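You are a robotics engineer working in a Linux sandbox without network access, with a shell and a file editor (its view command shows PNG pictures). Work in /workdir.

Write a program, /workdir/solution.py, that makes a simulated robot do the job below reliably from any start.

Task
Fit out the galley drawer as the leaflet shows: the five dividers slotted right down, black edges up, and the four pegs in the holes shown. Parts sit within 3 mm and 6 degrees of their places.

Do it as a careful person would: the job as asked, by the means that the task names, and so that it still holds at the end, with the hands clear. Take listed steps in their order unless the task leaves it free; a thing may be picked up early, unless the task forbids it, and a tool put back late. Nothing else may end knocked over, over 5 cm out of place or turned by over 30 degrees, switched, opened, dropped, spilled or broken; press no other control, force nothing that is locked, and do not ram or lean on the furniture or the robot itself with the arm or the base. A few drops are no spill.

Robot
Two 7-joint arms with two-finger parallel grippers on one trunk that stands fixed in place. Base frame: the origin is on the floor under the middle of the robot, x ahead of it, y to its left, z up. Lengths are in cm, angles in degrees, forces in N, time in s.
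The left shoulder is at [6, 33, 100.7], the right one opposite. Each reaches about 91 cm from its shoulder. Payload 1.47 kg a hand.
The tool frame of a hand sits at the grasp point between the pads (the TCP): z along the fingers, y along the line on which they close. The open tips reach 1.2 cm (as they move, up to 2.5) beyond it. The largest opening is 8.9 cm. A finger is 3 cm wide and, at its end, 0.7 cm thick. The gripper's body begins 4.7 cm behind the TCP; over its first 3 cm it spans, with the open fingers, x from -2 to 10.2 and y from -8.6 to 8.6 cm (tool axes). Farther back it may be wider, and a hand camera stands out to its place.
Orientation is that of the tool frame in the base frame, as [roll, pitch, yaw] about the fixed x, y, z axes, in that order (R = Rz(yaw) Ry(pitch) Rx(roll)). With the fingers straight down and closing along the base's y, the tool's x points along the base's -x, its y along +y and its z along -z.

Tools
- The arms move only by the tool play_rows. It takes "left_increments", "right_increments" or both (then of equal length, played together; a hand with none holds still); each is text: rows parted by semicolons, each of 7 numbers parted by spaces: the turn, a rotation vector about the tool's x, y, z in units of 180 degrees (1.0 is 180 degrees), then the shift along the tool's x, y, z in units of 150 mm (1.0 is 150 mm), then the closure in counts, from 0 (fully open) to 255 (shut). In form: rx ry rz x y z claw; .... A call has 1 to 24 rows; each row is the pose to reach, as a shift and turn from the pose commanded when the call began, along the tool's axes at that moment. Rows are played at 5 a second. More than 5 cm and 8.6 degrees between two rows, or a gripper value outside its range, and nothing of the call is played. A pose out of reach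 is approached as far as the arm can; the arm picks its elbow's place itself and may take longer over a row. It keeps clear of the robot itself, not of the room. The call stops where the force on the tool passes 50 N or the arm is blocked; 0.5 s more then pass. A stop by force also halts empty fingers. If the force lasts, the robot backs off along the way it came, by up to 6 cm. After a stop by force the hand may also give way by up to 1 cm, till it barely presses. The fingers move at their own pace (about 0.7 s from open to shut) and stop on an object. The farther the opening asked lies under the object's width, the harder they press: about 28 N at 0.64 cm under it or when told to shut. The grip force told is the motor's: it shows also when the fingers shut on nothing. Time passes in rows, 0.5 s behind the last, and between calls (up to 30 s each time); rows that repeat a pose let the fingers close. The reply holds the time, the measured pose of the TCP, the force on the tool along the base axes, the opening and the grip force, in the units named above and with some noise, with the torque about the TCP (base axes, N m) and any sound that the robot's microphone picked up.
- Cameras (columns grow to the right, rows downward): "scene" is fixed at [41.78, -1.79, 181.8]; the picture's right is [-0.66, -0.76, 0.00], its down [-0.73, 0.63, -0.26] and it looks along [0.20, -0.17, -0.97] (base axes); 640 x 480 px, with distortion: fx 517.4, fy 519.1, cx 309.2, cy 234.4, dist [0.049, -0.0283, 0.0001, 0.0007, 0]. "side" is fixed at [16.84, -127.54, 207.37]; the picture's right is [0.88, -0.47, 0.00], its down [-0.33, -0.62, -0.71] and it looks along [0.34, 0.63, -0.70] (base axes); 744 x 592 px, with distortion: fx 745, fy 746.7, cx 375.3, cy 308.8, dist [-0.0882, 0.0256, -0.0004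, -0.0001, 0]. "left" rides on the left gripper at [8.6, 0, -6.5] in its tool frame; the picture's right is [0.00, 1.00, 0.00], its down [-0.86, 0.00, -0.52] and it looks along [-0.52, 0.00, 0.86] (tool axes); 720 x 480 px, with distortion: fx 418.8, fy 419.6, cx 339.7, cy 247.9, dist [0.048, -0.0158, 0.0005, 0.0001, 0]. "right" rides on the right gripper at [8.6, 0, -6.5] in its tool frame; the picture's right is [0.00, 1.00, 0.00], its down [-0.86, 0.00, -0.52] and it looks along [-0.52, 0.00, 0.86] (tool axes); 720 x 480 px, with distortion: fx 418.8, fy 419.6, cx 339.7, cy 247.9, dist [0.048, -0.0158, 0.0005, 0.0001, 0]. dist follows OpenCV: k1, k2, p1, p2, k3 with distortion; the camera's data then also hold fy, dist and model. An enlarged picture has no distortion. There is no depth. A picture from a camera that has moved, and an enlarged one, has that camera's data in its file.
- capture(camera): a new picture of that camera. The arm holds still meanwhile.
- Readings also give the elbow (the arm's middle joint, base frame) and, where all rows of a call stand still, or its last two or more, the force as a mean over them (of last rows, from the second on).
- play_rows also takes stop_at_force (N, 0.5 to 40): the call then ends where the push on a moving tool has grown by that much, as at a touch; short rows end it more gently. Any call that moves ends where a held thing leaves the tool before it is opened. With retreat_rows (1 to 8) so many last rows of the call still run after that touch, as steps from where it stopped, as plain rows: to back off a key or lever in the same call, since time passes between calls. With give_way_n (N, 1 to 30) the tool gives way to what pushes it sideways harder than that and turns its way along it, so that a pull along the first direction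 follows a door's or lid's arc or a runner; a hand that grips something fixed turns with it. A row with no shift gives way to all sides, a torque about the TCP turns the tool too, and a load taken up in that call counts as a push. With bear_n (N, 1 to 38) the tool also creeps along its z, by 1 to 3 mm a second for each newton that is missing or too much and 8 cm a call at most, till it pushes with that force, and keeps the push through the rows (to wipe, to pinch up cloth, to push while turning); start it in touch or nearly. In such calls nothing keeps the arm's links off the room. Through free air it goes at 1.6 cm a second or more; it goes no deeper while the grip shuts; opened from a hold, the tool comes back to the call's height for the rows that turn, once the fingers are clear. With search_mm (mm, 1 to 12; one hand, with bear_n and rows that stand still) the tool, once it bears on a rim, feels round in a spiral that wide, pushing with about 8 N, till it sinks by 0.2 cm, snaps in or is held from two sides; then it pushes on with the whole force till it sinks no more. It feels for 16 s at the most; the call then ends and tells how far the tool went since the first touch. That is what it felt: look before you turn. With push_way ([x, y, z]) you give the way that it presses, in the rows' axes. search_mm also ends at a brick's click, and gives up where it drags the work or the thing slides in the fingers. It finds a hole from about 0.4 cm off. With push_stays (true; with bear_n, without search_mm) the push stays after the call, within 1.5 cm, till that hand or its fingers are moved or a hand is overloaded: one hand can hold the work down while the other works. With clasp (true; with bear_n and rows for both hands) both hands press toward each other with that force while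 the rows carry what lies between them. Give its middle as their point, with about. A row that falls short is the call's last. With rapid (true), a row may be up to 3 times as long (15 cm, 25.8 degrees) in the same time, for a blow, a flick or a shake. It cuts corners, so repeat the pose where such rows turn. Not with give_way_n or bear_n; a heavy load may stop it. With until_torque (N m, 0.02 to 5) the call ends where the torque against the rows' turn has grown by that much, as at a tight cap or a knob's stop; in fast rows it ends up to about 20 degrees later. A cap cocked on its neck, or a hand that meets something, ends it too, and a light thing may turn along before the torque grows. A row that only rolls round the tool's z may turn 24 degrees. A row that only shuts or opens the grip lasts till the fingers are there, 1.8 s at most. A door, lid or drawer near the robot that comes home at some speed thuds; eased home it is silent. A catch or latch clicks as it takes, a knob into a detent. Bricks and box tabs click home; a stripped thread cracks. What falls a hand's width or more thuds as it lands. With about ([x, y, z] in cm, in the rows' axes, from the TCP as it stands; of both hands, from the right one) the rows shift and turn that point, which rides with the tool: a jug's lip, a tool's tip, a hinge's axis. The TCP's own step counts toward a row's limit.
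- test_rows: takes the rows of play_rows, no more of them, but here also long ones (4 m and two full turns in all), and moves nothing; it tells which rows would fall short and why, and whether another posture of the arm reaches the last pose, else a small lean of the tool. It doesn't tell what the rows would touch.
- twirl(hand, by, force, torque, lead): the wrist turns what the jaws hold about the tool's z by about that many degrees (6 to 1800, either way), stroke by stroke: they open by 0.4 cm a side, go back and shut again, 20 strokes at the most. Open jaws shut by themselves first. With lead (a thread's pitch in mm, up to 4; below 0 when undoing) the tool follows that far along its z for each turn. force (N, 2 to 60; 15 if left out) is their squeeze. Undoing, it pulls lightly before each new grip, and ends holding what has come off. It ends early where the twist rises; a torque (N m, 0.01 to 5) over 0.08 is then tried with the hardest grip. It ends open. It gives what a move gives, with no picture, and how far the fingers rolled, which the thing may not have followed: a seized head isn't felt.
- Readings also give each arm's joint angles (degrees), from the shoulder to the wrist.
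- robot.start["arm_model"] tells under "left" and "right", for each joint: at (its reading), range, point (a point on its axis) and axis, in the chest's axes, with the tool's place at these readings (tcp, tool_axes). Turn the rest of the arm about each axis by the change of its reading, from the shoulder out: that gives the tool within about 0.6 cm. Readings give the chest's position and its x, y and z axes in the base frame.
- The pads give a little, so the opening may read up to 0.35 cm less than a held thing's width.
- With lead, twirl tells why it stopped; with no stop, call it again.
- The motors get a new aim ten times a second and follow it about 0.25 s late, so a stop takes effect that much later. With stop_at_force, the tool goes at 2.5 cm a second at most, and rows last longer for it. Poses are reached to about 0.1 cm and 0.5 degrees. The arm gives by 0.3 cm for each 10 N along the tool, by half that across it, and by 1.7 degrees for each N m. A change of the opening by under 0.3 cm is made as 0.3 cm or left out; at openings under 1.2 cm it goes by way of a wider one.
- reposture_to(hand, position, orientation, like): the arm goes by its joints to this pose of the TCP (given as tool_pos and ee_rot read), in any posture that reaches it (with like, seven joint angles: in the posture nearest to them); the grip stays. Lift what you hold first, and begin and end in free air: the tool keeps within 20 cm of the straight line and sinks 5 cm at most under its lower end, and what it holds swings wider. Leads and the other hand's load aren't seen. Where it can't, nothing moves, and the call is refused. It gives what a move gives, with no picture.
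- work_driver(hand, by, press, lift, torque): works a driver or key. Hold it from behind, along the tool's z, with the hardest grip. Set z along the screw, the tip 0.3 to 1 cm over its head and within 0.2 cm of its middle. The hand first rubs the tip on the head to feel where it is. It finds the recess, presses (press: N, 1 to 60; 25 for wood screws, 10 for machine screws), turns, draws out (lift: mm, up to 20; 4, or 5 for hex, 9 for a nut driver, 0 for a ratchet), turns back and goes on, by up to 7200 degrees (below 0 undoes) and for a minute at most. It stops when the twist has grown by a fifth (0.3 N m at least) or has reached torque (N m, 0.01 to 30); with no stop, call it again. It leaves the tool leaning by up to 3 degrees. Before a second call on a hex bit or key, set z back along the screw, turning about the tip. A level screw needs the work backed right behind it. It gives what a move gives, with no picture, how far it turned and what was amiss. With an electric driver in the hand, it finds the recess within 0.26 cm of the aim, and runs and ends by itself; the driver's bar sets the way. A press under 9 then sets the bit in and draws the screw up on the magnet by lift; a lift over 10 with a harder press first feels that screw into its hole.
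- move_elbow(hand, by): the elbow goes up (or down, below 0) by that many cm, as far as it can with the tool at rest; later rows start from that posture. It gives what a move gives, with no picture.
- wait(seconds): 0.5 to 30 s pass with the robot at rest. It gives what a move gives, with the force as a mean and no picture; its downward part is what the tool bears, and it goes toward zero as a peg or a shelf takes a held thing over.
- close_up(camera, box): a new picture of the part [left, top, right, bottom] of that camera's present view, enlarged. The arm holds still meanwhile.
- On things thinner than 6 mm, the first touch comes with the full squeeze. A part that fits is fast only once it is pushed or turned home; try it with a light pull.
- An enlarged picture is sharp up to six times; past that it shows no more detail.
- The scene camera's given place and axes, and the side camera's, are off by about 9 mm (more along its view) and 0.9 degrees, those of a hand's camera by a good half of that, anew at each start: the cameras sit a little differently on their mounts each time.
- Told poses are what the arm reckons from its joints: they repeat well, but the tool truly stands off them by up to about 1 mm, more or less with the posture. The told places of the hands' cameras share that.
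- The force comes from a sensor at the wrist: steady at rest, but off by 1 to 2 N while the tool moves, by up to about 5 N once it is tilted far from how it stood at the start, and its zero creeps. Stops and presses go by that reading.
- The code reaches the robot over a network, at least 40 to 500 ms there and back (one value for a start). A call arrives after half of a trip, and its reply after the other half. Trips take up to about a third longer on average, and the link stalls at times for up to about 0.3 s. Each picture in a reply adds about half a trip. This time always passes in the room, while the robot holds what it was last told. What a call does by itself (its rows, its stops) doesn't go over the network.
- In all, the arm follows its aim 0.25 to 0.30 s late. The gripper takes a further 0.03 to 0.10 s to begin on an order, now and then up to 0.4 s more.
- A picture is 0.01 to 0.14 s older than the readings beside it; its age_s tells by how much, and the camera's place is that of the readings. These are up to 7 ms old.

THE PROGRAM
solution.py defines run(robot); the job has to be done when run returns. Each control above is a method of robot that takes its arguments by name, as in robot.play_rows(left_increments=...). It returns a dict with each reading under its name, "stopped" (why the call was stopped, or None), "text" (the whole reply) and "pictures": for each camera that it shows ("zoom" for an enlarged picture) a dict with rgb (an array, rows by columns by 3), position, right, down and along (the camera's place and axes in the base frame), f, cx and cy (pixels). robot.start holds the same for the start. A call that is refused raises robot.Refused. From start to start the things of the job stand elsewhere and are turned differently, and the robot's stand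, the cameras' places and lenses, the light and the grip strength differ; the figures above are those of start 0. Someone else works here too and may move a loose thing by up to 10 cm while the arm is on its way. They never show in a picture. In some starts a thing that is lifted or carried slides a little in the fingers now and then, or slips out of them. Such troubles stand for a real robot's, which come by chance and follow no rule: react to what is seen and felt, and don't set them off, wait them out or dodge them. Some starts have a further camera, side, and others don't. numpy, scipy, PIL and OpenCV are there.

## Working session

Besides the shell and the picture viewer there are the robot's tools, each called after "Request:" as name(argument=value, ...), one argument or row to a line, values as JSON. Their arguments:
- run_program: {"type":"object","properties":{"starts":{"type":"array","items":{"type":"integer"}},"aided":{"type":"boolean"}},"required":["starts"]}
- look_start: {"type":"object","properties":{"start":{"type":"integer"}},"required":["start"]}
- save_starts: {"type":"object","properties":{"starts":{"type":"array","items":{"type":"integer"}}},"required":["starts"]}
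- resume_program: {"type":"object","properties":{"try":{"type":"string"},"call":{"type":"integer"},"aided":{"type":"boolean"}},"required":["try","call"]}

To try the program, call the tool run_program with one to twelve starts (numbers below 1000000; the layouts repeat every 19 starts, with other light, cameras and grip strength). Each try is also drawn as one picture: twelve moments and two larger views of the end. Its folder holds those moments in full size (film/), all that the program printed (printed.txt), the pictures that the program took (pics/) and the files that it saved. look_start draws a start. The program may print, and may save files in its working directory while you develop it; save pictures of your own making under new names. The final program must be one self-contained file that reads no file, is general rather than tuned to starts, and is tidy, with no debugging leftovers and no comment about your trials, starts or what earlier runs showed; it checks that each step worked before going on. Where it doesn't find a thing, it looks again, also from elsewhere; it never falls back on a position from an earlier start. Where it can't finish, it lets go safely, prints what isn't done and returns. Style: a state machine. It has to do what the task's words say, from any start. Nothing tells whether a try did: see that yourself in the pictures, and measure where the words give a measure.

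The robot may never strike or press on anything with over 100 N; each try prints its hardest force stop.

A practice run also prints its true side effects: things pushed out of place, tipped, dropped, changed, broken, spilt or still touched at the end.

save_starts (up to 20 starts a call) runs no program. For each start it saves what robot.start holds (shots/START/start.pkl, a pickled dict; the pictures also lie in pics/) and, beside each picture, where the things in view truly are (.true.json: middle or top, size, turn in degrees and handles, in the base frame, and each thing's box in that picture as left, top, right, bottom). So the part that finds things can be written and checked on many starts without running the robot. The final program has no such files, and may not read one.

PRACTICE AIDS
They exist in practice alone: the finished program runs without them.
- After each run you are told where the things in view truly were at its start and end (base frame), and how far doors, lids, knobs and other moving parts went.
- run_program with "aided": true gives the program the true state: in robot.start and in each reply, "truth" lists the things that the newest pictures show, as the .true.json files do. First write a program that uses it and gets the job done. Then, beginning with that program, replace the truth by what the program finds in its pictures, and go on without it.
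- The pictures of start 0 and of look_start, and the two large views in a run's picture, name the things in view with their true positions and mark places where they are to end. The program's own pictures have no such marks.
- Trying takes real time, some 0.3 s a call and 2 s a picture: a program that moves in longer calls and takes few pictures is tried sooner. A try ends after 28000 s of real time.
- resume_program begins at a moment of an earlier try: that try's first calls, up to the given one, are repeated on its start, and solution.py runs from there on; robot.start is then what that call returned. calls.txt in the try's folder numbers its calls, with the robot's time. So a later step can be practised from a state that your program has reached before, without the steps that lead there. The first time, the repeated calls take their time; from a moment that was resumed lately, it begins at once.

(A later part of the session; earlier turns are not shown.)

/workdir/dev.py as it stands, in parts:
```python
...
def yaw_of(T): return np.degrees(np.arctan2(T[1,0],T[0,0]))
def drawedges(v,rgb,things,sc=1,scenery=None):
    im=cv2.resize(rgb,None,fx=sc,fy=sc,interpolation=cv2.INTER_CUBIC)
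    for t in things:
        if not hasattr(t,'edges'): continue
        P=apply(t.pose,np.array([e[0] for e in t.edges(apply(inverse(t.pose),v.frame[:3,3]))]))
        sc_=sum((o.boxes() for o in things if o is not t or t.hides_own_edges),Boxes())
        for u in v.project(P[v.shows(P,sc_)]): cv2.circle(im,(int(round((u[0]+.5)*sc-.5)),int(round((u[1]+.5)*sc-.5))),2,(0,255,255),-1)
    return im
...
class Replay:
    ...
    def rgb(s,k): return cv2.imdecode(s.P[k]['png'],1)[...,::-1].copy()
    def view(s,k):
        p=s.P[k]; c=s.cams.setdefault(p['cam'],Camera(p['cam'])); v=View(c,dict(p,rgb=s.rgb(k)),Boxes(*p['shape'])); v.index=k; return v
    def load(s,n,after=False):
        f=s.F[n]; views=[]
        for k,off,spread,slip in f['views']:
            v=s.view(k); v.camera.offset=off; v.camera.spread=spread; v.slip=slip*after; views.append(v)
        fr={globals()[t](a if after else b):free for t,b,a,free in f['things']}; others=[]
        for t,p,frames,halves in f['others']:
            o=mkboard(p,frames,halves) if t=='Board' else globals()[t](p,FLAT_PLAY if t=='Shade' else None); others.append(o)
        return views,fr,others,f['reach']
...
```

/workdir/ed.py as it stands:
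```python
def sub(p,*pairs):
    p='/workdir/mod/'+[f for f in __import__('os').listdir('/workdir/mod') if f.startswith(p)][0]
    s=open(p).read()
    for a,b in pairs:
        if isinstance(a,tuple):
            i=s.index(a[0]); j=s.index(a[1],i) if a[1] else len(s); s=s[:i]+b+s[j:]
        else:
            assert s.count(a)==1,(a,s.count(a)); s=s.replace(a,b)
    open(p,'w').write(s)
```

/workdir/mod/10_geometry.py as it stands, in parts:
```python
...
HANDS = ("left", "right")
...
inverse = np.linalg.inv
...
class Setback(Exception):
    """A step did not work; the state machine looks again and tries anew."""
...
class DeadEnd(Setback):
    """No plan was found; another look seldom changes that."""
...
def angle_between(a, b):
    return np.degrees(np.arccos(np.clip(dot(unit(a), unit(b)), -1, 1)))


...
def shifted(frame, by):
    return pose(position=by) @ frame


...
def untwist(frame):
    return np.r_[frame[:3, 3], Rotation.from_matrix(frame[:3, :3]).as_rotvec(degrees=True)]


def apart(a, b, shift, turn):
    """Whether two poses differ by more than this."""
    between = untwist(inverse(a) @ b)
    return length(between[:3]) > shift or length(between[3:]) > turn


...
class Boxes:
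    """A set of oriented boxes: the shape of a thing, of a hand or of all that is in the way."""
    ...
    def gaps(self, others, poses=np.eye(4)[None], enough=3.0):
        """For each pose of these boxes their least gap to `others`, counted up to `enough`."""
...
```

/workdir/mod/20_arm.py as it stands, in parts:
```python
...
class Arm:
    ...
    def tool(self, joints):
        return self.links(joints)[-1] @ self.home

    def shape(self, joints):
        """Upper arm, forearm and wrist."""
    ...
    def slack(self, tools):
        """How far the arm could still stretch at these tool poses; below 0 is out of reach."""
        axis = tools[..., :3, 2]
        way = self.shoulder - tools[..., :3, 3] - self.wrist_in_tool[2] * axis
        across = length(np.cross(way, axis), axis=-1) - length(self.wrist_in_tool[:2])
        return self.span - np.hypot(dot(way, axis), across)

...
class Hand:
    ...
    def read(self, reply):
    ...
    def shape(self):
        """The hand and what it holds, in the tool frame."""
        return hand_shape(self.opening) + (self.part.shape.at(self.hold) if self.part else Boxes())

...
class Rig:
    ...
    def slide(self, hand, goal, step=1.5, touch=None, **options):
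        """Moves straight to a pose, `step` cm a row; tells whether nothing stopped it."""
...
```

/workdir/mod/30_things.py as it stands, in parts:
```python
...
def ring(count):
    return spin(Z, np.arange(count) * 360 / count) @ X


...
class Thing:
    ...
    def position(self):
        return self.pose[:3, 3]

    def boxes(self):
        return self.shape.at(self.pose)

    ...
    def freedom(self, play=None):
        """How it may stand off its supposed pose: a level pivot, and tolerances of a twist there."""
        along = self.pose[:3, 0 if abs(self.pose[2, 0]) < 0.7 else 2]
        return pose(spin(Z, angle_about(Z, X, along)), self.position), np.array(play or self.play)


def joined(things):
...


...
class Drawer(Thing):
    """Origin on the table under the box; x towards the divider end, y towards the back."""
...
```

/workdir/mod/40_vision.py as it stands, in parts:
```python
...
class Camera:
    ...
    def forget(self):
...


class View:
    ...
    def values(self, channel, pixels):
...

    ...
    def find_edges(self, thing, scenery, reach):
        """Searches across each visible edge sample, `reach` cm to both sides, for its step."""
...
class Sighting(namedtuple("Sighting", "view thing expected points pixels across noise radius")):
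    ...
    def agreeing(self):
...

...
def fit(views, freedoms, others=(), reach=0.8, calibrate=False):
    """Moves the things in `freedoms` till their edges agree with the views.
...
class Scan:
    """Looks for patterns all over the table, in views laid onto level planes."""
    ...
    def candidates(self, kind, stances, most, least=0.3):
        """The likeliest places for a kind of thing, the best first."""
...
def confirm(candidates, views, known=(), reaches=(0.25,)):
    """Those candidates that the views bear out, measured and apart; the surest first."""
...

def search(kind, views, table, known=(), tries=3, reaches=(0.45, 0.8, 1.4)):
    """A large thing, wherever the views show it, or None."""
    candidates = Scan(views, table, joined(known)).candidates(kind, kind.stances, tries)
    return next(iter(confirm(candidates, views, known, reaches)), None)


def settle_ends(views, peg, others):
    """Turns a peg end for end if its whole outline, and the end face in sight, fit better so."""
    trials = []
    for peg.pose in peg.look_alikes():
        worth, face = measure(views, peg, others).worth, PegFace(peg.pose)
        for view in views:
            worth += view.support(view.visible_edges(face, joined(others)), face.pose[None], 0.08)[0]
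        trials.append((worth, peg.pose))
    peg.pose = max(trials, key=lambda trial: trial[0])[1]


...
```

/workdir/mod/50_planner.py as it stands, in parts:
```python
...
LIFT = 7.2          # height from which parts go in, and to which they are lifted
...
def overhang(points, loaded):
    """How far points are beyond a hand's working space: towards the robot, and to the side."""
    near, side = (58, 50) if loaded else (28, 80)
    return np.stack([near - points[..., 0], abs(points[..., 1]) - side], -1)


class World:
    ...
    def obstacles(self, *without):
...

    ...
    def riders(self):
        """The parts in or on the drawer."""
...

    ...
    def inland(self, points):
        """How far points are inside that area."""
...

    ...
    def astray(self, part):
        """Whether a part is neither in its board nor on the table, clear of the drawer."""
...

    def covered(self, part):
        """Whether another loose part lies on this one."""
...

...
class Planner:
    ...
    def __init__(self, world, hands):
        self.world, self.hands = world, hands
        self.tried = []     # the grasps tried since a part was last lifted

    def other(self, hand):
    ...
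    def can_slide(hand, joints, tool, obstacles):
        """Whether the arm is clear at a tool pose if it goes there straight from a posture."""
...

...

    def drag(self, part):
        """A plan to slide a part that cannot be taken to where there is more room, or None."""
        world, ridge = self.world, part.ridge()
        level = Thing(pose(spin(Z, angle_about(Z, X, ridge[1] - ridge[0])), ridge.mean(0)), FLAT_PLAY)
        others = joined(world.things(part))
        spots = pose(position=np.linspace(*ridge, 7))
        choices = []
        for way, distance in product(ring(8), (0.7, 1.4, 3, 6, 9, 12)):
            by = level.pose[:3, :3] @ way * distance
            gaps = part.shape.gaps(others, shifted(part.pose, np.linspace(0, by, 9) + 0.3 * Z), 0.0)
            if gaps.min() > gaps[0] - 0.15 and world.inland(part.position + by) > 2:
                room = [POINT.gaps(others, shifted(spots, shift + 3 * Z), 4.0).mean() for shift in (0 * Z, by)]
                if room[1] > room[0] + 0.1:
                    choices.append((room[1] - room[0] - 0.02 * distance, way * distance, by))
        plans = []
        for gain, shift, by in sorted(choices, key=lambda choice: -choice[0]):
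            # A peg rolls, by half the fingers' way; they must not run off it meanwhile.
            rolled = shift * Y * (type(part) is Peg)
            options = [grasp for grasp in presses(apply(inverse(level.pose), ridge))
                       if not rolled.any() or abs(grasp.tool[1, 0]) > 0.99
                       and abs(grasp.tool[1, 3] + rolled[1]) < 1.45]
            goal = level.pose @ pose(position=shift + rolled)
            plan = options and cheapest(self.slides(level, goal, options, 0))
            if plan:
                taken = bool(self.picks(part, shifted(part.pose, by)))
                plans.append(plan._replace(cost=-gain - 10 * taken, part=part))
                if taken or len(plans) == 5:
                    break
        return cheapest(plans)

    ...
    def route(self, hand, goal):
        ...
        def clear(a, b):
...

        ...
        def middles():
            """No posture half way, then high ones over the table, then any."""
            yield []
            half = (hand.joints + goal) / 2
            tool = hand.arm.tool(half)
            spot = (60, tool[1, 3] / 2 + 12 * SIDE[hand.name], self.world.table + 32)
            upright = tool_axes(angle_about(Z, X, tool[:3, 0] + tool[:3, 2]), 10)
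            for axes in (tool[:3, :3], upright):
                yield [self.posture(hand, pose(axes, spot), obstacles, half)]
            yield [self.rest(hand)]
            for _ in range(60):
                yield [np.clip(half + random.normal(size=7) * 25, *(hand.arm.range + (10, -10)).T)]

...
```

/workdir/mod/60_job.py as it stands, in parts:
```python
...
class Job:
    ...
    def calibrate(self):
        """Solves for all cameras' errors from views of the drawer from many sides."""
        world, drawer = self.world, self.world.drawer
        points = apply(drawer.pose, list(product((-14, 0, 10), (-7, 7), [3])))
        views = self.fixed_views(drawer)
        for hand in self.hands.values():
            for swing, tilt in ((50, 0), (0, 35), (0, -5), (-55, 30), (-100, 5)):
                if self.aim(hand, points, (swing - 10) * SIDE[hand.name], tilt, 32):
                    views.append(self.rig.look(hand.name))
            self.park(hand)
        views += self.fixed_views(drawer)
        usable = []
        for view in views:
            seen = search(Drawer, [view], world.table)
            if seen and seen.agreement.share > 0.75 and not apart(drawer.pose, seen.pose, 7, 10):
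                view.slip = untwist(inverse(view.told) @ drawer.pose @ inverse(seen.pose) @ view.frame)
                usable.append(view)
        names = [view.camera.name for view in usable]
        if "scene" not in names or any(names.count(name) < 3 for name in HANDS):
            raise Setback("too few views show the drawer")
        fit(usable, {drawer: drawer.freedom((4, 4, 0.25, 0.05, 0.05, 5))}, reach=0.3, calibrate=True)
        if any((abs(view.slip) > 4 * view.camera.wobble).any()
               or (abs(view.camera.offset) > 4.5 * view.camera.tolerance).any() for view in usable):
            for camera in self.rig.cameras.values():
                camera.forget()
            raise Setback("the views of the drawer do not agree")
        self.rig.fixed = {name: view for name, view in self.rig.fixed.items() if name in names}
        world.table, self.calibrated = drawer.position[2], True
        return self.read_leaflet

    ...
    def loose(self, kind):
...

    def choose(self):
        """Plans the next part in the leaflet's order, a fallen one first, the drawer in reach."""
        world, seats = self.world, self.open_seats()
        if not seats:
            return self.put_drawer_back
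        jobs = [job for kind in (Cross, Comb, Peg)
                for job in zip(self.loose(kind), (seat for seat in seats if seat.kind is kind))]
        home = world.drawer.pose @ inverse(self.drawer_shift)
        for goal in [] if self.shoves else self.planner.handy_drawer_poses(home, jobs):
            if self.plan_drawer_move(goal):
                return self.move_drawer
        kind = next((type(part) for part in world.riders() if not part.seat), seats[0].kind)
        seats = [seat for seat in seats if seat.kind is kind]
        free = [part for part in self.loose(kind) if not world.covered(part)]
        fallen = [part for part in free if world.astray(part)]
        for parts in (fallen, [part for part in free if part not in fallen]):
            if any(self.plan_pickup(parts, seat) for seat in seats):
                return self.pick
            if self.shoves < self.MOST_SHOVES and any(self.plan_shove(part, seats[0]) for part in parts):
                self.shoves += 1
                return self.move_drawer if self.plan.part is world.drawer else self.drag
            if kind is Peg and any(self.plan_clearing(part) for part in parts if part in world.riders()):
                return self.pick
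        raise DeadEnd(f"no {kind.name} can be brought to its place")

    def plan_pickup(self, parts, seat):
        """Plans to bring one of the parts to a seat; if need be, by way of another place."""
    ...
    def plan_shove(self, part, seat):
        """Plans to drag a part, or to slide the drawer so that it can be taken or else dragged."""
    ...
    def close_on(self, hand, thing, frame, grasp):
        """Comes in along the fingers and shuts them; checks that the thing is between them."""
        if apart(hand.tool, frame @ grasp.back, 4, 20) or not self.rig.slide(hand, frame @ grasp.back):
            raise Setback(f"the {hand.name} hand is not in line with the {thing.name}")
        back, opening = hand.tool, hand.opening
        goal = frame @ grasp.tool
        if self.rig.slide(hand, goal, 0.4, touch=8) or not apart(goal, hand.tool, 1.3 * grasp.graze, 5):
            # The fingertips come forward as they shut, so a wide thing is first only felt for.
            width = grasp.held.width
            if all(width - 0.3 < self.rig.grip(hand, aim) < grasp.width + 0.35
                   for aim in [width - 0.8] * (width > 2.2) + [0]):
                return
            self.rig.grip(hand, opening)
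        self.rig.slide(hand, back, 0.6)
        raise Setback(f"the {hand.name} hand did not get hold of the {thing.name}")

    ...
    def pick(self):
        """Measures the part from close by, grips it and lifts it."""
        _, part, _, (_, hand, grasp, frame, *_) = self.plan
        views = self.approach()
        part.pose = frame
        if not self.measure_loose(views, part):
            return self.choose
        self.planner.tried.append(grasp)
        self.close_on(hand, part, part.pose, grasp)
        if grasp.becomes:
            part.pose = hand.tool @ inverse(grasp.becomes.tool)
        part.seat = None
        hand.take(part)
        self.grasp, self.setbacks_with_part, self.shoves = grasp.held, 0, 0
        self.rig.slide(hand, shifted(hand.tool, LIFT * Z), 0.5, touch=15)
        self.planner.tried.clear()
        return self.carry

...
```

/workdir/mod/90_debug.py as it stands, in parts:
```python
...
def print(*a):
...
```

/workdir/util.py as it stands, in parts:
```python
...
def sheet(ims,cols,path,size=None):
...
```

View /workdir/tmp/a9.png

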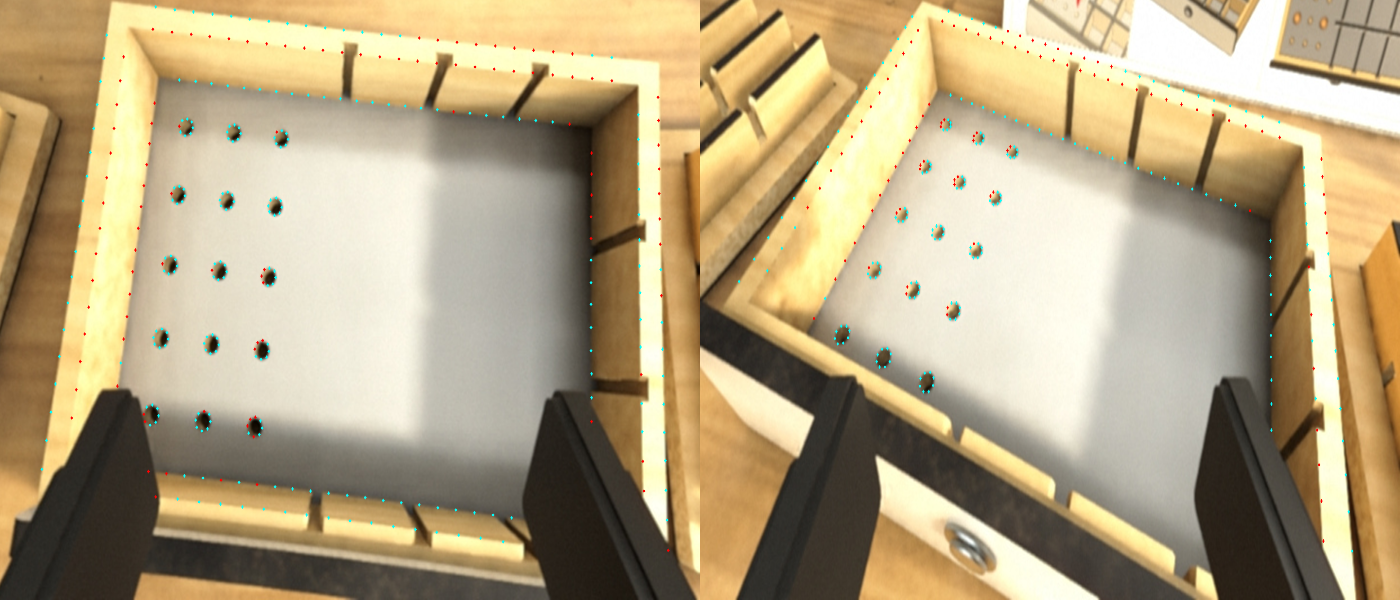

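```bash
cd /workdir && grep -h -E "search.*None" runs/022_start5[89]/log.txt; awk '/STATE calibrate/{f=1} /CAL|!!/{if(f)exit} f&&/search/' runs/022_start65/log.txt | awk '{print $3,$NF}' | tr '\n' ' '; cat > tmp/a10.py <<'E'
exec(open('dev.py').read())
for run,start in [(22,69),(22,65),(22,64),(20,45),(22,58),(22,59),(22,60),(22,62),(22,67),(20,44)][int(sys.argv[1])::2]:
    R=Replay(run,start); views,fr,others,reach=R.load(0,True); d=list(fr)[0]; T=d.pose; o=[]
    for w in ((1,0,0),(1/3,1/3,1/3),(.2,.5,.3)):
        for v in views: v.channels['red']=R.rgb(v.index).astype(np.float32)@np.float32(w)/255
        d.pose=T; a=fit(views,{d:d.freedom()},reach=.2)[d]
        S=[v.find_edges(d,d.boxes(),.06) for v in views]; sh=sorted(s.agreeing()/s.expected for s in S)
        o.append('%.3f low %.2f %.2f d=%s'%(a.share,sh[0],sh[2],(d.position-T[:3,3])))
    print(start,' | '.join(o),flush=True)
E
export OMP_NUM_THREADS=1 OPENBLAS_NUM_THREADS=1
(timeout 550 python tmp/a10.py 0 > tmp/o1 2>&1 & timeout 550 python tmp/a10.py 1 > tmp/o2 2>&1; wait); echo; cat tmp/o1 tmp/o2 | sed 's/  */ /g'
```

```text
  77.2  search [10] None
  72.2  search [4] None
  72.2  search [16] None
[3] 278/295/1 [4] 214/221/1 [5] 290/329/1 [6] 151/244/1 [7] 285/325/1 [8] 169/237/1 [9] 263/279/1 [10] 275/322/1 [11] 277/290/1 [12] 273/320/1 [13] 278/299/1 [14] 262/287/1 [15] 278/295/1 [16] 213/221/1 
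69 0.852 low 0.75 0.79 d=[-0. -0. -0.] | 0.866 low 0.79 0.81 d=[-0. -0. 0.] | 0.866 low 0.80 0.81 d=[-0. -0. 0.]
64 0.923 low 0.76 0.93 d=[0. 0. 0.] | 0.926 low 0.77 0.93 d=[-0. 0. 0.] | 0.926 low 0.77 0.93 d=[-0. -0. 0.]
58 0.967 low 0.95 0.96 d=[-0. -0. 0.] | 0.967 low 0.95 0.96 d=[-0. -0. 0.] | 0.967 low 0.95 0.96 d=[-0. -0. 0.]
60 0.959 low 0.90 0.92 d=[-0. 0. -0.] | 0.960 low 0.91 0.92 d=[ 0. 0. -0.] | 0.960 low 0.91 0.92 d=[ 0. 0. -0.]
67 0.921 low 0.84 0.87 d=[-0. 0. 0.] | 0.937 low 0.90 0.93 d=[-0. -0. 0.] | 0.937 low 0.89 0.93 d=[ 0. -0. 0.]
65 0.895 low 0.84 0.85 d=[-0. -0. -0.] | 0.891 low 0.83 0.84 d=[-0. -0. -0.] | 0.889 low 0.83 0.84 d=[-0. -0. -0.]
45 0.850 low 0.75 0.78 d=[-0. 0. 0.] | 0.850 low 0.74 0.77 d=[-0. -0. 0.] | 0.850 low 0.74 0.78 d=[-0. -0. 0.]
59 0.902 low 0.87 0.88 d=[-0.01 -0.01 0. ] | 0.901 low 0.87 0.88 d=[-0.01 -0.01 0. ] | 0.900 low 0.87 0.88 d=[-0.01 -0.01 0. ]
62 0.961 low 0.94 0.95 d=[ 0. -0. 0.] | 0.959 low 0.95 0.95 d=[ 0. -0. 0.] | 0.959 low 0.95 0.95 d=[ 0. -0. 0.]
44 0.955 low 0.94 0.94 d=[-0. 0. 0.] | 0.952 low 0.93 0.94 d=[-0. 0. 0.] | 0.952 low 0.93 0.94 d=[-0. 0. 0.]
```

```bash
cd /workdir && cat > tmp/a9.py <<'E'
exec(open('dev.py').read())
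ims=[]
for start,k in ((59,4),(58,10),(65,6)):
    R=Replay(22,start); views,fr,others,reach=R.load(0,False); d=list(fr)[0]
    for c in R.cams.values(): c.forget()
    v=R.view(k); f=confirm([d],[v],(),(0.45,.8,1.4)); print(start,k,[(t.agreement,t.position-d.position) for t in f])
    print([ (t.position.round(),round(yaw_of(t.pose))) for t in Scan([v],74,Boxes()).candidates(Drawer,Drawer.stances,3)], d.position,yaw_of(d.pose))
    ims.append(cv2.resize(drawedges(v,R.rgb(k),f or [d],2),(640,480),interpolation=cv2.INTER_AREA))
sheet(ims,3,'tmp/a9.png')
E
OMP_NUM_THREADS=1 python tmp/a9.py
```

```text
59 4 [(Agreement(count=np.int64(180), expected=np.int64(193), views=np.int64(1)), array([-0.27, -1.43,  0.  ]))]
[(array([89., -5., 74.]), -158), (array([89., -7., 74.]), -150), (array([91., -7., 74.]), -153)] [73.71 11.4  74.  ] -87.37613437366564
58 10 []
[(array([73., 11., 74.]), -90), (array([76., 11., 74.]), -90), (array([68., 11., 74.]), -90)] [74.35 11.97 74.  ] -90.12656067817659
65 6 []
[(array([72., -0., 74.]), -88), (array([68., -0., 74.]), -88), (array([72., -4., 74.]), -88)] [73.17 -1.03 74.  ] -86.89025759689832
```

View /workdir/tmp/a9.png

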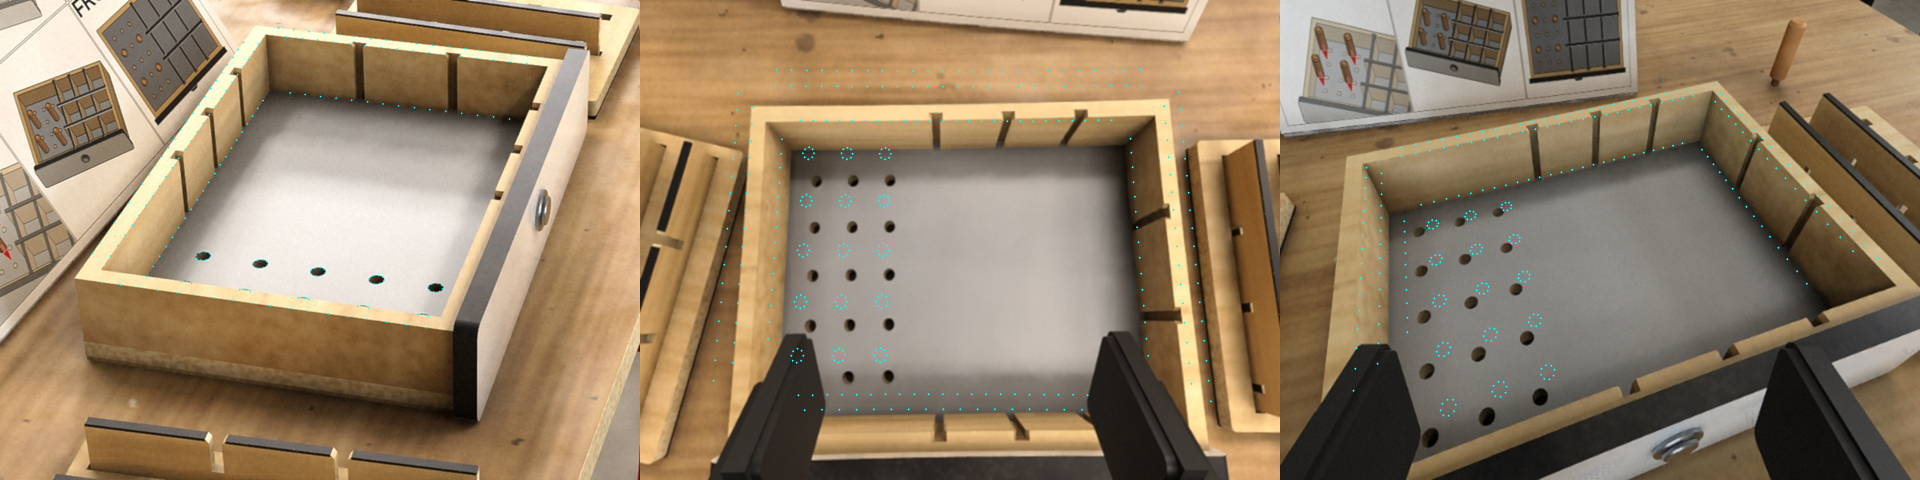

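```bash
cd /workdir && grep -h CAL runs/022_start5[89]/log.txt runs/022_start6[59]/log.txt | sed 's/  */ /g; s/\[ /[/g'; cat > tmp/e1.py <<'E'
from ed import sub
sub('40',
 (('def search(kind','def settle_ends'),'''def search(kind, views, table, known=(), tries=3, reaches=(0.45, 0.8, 1.4), hints=()):
    """A large thing, wherever the views show it, or None."""
    candidates = Scan(views, table, joined(known)).candidates(kind, kind.stances, tries)
    return next(iter(confirm([*candidates, *hints], views, known, reaches)), None)


def calibrate_on(drawer, views, table):
    """Solves for the cameras' errors from those views that show the drawer, and returns these."""
    usable = []
    for view in views:
        seen = search(Drawer, [view], table, hints=[drawer])
        if seen and seen.agreement.share > 0.66 and not apart(drawer.pose, seen.pose, 7, 10):
            frame = drawer.pose @ inverse(seen.pose) @ view.frame
            view.slip = untwist(inverse(view.told) @ frame) - view.camera.offset
            usable.append(view)
    if usable:
        freedom = drawer.freedom((4, 4, 0.25, 0.05, 0.05, 5))
        fit(usable, {drawer: freedom}, reach=0.3, calibrate=True)
    return usable


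'''))
sub('50',
 ('''        self.tried = []     # the grasps tried since a part was last lifted
''','''        self.tried, self.dragged = [], []   # grasps and shifts tried since a part was last lifted
'''),
 ('''            if gaps.min() > gaps[0] - 0.15 and world.inland(part.position + by) > 2:
''','''            if (gaps.min() > gaps[0] - 0.15 and world.inland(part.position + by) > 2
                    and sum(angle_between(by, old) < 25 for old in self.dragged) < 2):
'''),
 ('''    def drag(self, part):''','''    def lifts(self, hand):
        """The shifts that lift a part just taken: up, and also inland if it stands far out."""
        world, spot = self.world, hand.part.position
        ways = sorted(10 * ring(12), key=lambda by: -world.inland(spot + by))
        for by in ways[:4] if world.inland(spot) < 6 else ():
            tools = shifted(hand.tool, np.linspace(1.5 * Z, LIFT * Z + by, 12))
            if (hand.shape().gaps(world.obstacles(hand.part), tools[1:]).min() > 1
                    and hand.arm.slack(tools).min() > 2
                    and self.can_slide(hand, hand.joints, tools[-1], world.obstacles(hand.part))):
                return [1.5 * Z, LIFT * Z + by]
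        return [LIFT * Z]

    def drag(self, part):'''),
 ('near, side = (58, 50) if loaded','near, side = (62, 46) if loaded'),
 ('spot = (60, tool[1, 3] / 2','spot = (62, tool[1, 3] / 2'))
sub('60',
 (('''        usable = []
''','''        self.rig.fixed = {name: view'''),'''        calibrate_on(drawer, views, world.table)
        usable = calibrate_on(drawer, views, world.table)
        names = [view.camera.name for view in usable]
        if ("scene" not in names or any(names.count(name) < 3 for name in HANDS)
                or any((abs(view.slip) > 4 * view.camera.wobble).any() for view in usable)
                or any((abs(view.camera.offset) > 5 * view.camera.tolerance).any() for view in usable)):
            for camera in self.rig.cameras.values():
                camera.forget()
            raise Setback("too few views agree on the drawer")
'''),
 (('''        kind = next((type(part) for part in world.riders()''','''        raise DeadEnd('''),'''        riders = [part for part in world.riders() if not part.seat]
        kind = type(riders[0]) if riders else seats[0].kind
        seats = [seat for seat in seats if seat.kind is kind]
        free = [part for part in self.loose(kind) if not world.covered(part)]
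        for inside in (True, False):
            parts = [part for part in free if (part in riders) == inside]
            if any(self.plan_pickup([part for part in parts if world.astray(part) == fallen], seat)
                   for fallen, seat in product((True, False), seats)):
                return self.pick
            if self.shoves < self.MOST_SHOVES and any(self.plan_shove(part, seats[0]) for part in parts):
                self.shoves += 1
                return self.move_drawer if self.plan.part is world.drawer else self.drag
            if inside and kind is Peg and any(map(self.plan_clearing, parts)):
                return self.pick
'''),
 ('''        self.rig.slide(hand, frame @ grasp.back)
        self.rig.slide(hand, shifted(frame @ grasp.tool, -0.5 * Z), 0.3, touch=3)
''','''        self.planner.dragged.append(by)
        self.rig.slide(hand, frame @ grasp.back)
        self.rig.slide(hand, shifted(frame @ grasp.tool, -0.5 * Z), 0.3, touch=3)
'''),
 ('''        self.rig.slide(hand, shifted(hand.tool, LIFT * Z), 0.5, touch=15)
        self.planner.tried.clear()
''','''        for goal in shifted(hand.tool, self.planner.lifts(hand)):
            if not self.rig.slide(hand, goal, 0.5, touch=15):
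                break
        self.planner.tried, self.planner.dragged = [], []
'''))
E
PYTHONPATH=. python tmp/e1.py
cat > tmp/a11.py <<'E'
exec(open('dev.py').read())
for run,start in [(22,69),(22,65),(22,58),(22,59)][int(sys.argv[1])::2]:
    R=Replay(run,start); views,fr,others,reach=R.load(0,False); d=list(fr)[0]
    for c in R.cams.values(): c.forget()
    views=[R.view(k) for k in range(3,17)]; t0=time.time()
    for _ in range(2):
        u=calibrate_on(d,views,74); print(start,len(u),d.position,'slip %.1f'%max((abs(v.slip)/v.camera.wobble).max() for v in u),*['%s %s'%(n[:2],c.offset.round(2)) for n,c in R.cams.items() if n in HANDS],'%.0fs'%(time.time()-t0))
E
export OMP_NUM_THREADS=1 OPENBLAS_NUM_THREADS=1
(timeout 550 python tmp/a11.py 0 > tmp/o1 2>&1 & timeout 550 python tmp/a11.py 1 > tmp/o2 2>&1; wait); echo; cat tmp/o1 tmp/o2 | sed 's/  */ /g'; cat tmp/blib.py | head -40; ls tmp/*.py | tr '\n' ' '
```

```text
 77.2 CAL [72.53 12.1 73.96] right [-0.45 -0.09 -1.55 0.03 -0.12 0.36] side [0.27 0.09 0.62 -0.47 -0.13 0.04] scene [0.06 0.55 0.1 -0.32 -0.21 -0.22] left [0.43 0.31 -0.12 -0.41 -0.48 0.18]
 72.2 CAL [73.42 9.89 74.09] side [0. 0. 0. 0. 0. 0.] left [-0.29 0.19 0. -0.04 -0.21 0.41] right [0.48 -0.05 0.12 0.05 0.23 0.46] scene [0.82 -1.13 0.43 0.36 -0.81 0.42]
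 74.7 CAL [71.95 -0.27 74.02] right [-0.41 -0.15 -0.34 0. 0.01 -0.34] left [-0.14 0.24 1.41 -0.27 -0.05 0.37] side [0.57 0.12 -0.25 0.1 0. -0.22] scene [-0.77 -0.15 -0.24 0.01 -0.32 0.63]
 169.3 CAL [74.53 10.51 73.96] side [0.57 -0.18 0.49 0.22 0.49 -0.21] left [-0.24 -0.22 0.19 0.47 0.04 0.35] scene [0.68 0.36 0.57 0.36 0.06 0.37] right [-0.16 0.03 -0.13 -0.27 -0.13 -0.13]

69 13 [74.52 10.51 73.93] slip 0.7 le [-0.24 -0.22 0.22 0.44 0.03 0.42] ri [-0.16 0.09 -0.12 -0.21 -0.1 -0.06] 29s
69 13 [74.52 10.52 73.92] slip 0.6 le [-0.23 -0.22 0.23 0.42 0.01 0.43] ri [-0.15 0.09 -0.11 -0.21 -0.14 -0.06] 57s
58 13 [72.53 12.1 73.96] slip 0.7 le [ 0.43 0.32 -0.12 -0.41 -0.47 0.19] ri [-0.45 -0.09 -1.55 0.03 -0.12 0.36] 28s
58 14 [72.53 12.11 73.96] slip 0.8 le [ 0.42 0.31 -0.12 -0.42 -0.48 0.18] ri [-0.44 -0.09 -1.54 0.03 -0.13 0.37] 56s
65 13 [72.14 0.07 72.6 ] slip 16.6 le [-0.17 0.02 3.03 0.16 0.18 0.27] ri [-0.54 0.05 1.05 0.15 -0.04 -0.43] 29s
65 14 [71.95 -0.25 73.89] slip 0.7 le [-0.13 0.27 1.54 -0.25 -0.08 0.32] ri [-0.41 -0.09 -0.22 0.06 -0.01 -0.39] 57s
59 14 [73.41 9.89 74.09] slip 3.0 le [-0.29 0.18 -0. -0.04 -0.21 0.4 ] ri [ 0.47 -0.05 0.12 0.05 0.24 0.46] 27s
59 14 [73.43 9.9 74.1 ] slip 2.9 le [-0.28 0.18 -0.01 -0.03 -0.26 0.43] ri [ 0.48 -0.03 0.12 0.11 0.23 0.47] 52s
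# synthetic fallen poses
exec(open('/workdir/dev.py').read())
import time
def staged(i,n):
    s,w=true_world(i); H={h:Hand(h,s) for h in HANDS}; P=Planner(w,H)
    if w.leaflet.position[0]<80: w.leaflet.pose=pose(spin(Z,-7),(95,-11,74))
    for h in H.values(): h.joints=P.rest(h); h.tool=h.arm.tool(h.joints)
    seats=divider_seats()+[Seat(Peg,u,v) for v in(4,-4) for u in(-13.5,-6.5)]
    jobs=[j for k in(Cross,Comb,Peg) for j in zip([p for p in w.parts if type(p) is k],[x for x in seats if x.kind is k])]
    for g in P.handy_drawer_poses(w.drawer.pose,jobs):
        if P.drawer_move(g): w.put_drawer(g); break
    return w,P,jobs
def settle(part,obs,r):
    T=part.pose; sh=part.shape
    if type(part) is Peg:
        sh=Boxes()
        for a in (0,30,60): sh+=Boxes.spanning((-.966,.966,-.259,.259,-2.5,3.5),(-.259,.259,-.966,.966,-2.5,3.5)).at(pose(spin(Z,a)))
        sh+=Boxes.spanning((-.4,.4,-.4,.4,-3.5,-2.5))
    while sh.gaps(obs,T[None])[0]<0.02: T=shifted(T,0.3*Z)
    for it in range(260):
        sc=0.5 if it<150 else 0.12
        x=r.normal(size=(60,6))*np.array([.15,.15,.4,6,6,1.0])*sc*r.uniform(0.1,1,(60,1))
        c=pose(position=T[:3,3]); Ts=c@twist(x)@inverse(c)@T
        cost=Ts[:,2,3]+0.35*length(x[:,:2],axis=1)+0.004*length(x[:,3:],axis=1); k=np.flatnonzero(cost<T[2,3])
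        if len(k):
            k=k[sh.gaps(obs,Ts[k],0.3)>=0]
            if len(k): T=Ts[k[cost[k].argmin()]]
    part.pose=T
def cases(i,count,seed=0):
    w,P,jobs=staged(i,0); r=np.random.default_rng(i+100*seed); homes=[p.pose for p,_ in jobs]
    for c in range(count):
        n=r.integers(9)
        for k,(p,s) in enumerate(jobs): p.pose=homes[k]; p.seat=s if k<n else None
        w.put_drawer(w.drawer.pose); part,seat=jobs[n]; goal=w.drawer.pose@seat.frame
        f=r.choice([0,r.uniform(0,.4),r.uniform(0,1)]); pos=part.position*(1-f)+goal[:3,3]*f+np.r_[r.normal(size=2)*(3 if type(part) is Peg else 1.2),0]; pos[2]=83
        if type(part) is Peg: R=spin(Z,r.uniform(0,360))@spin(Y,r.uniform(30,80))
        else:
            d=(yaw_of(goal)-yaw_of(part.pose)+90)%180-90; R=spin(Z,yaw_of(part.pose)+f*d+r.normal()*4)@spin(X,r.choice([-1,1])*r.uniform(20,60))
        pos[0]=max(pos[0],56); part.pose=pose(R,pos); settle(part,w.obstacles(part),r)
        yield w,P,part,seat,f
tmp/a1.py tmp/a10.py tmp/a11.py tmp/a2.py tmp/a3.py tmp/a4.py tmp/a5.py tmp/a6.py tmp/a7.py tmp/a8.py tmp/a9.py tmp/b2.py tmp/bench.py tmp/blib.py tmp/chk.py tmp/dry.py tmp/e1.py tmp/e2.py tmp/e3.py tmp/e4.py tmp/e5.py tmp/ed1.py tmp/ed2.py tmp/ed3.py tmp/ed4.py tmp/ed5.py tmp/f1.py tmp/f2.py tmp/g1.py tmp/g2.py tmp/g3.py tmp/k1.py tmp/k2.py tmp/k3.py tmp/k4.py tmp/k5.py tmp/m1.py tmp/m2.py tmp/m3.py tmp/m4.py tmp/rm.py tmp/slides.py tmp/t1.py tmp/t2.py tmp/t3.py tmp/t4.py tmp/t5.py tmp/t6.py tmp/t7.py tmp/v1.py tmp/v2.py tmp/v3.py tmp/v4.py tmp/v5.py tmp/v6.py tmp/v7.py tmp/v8.py tmp/v9.py tmp/x.py 
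```

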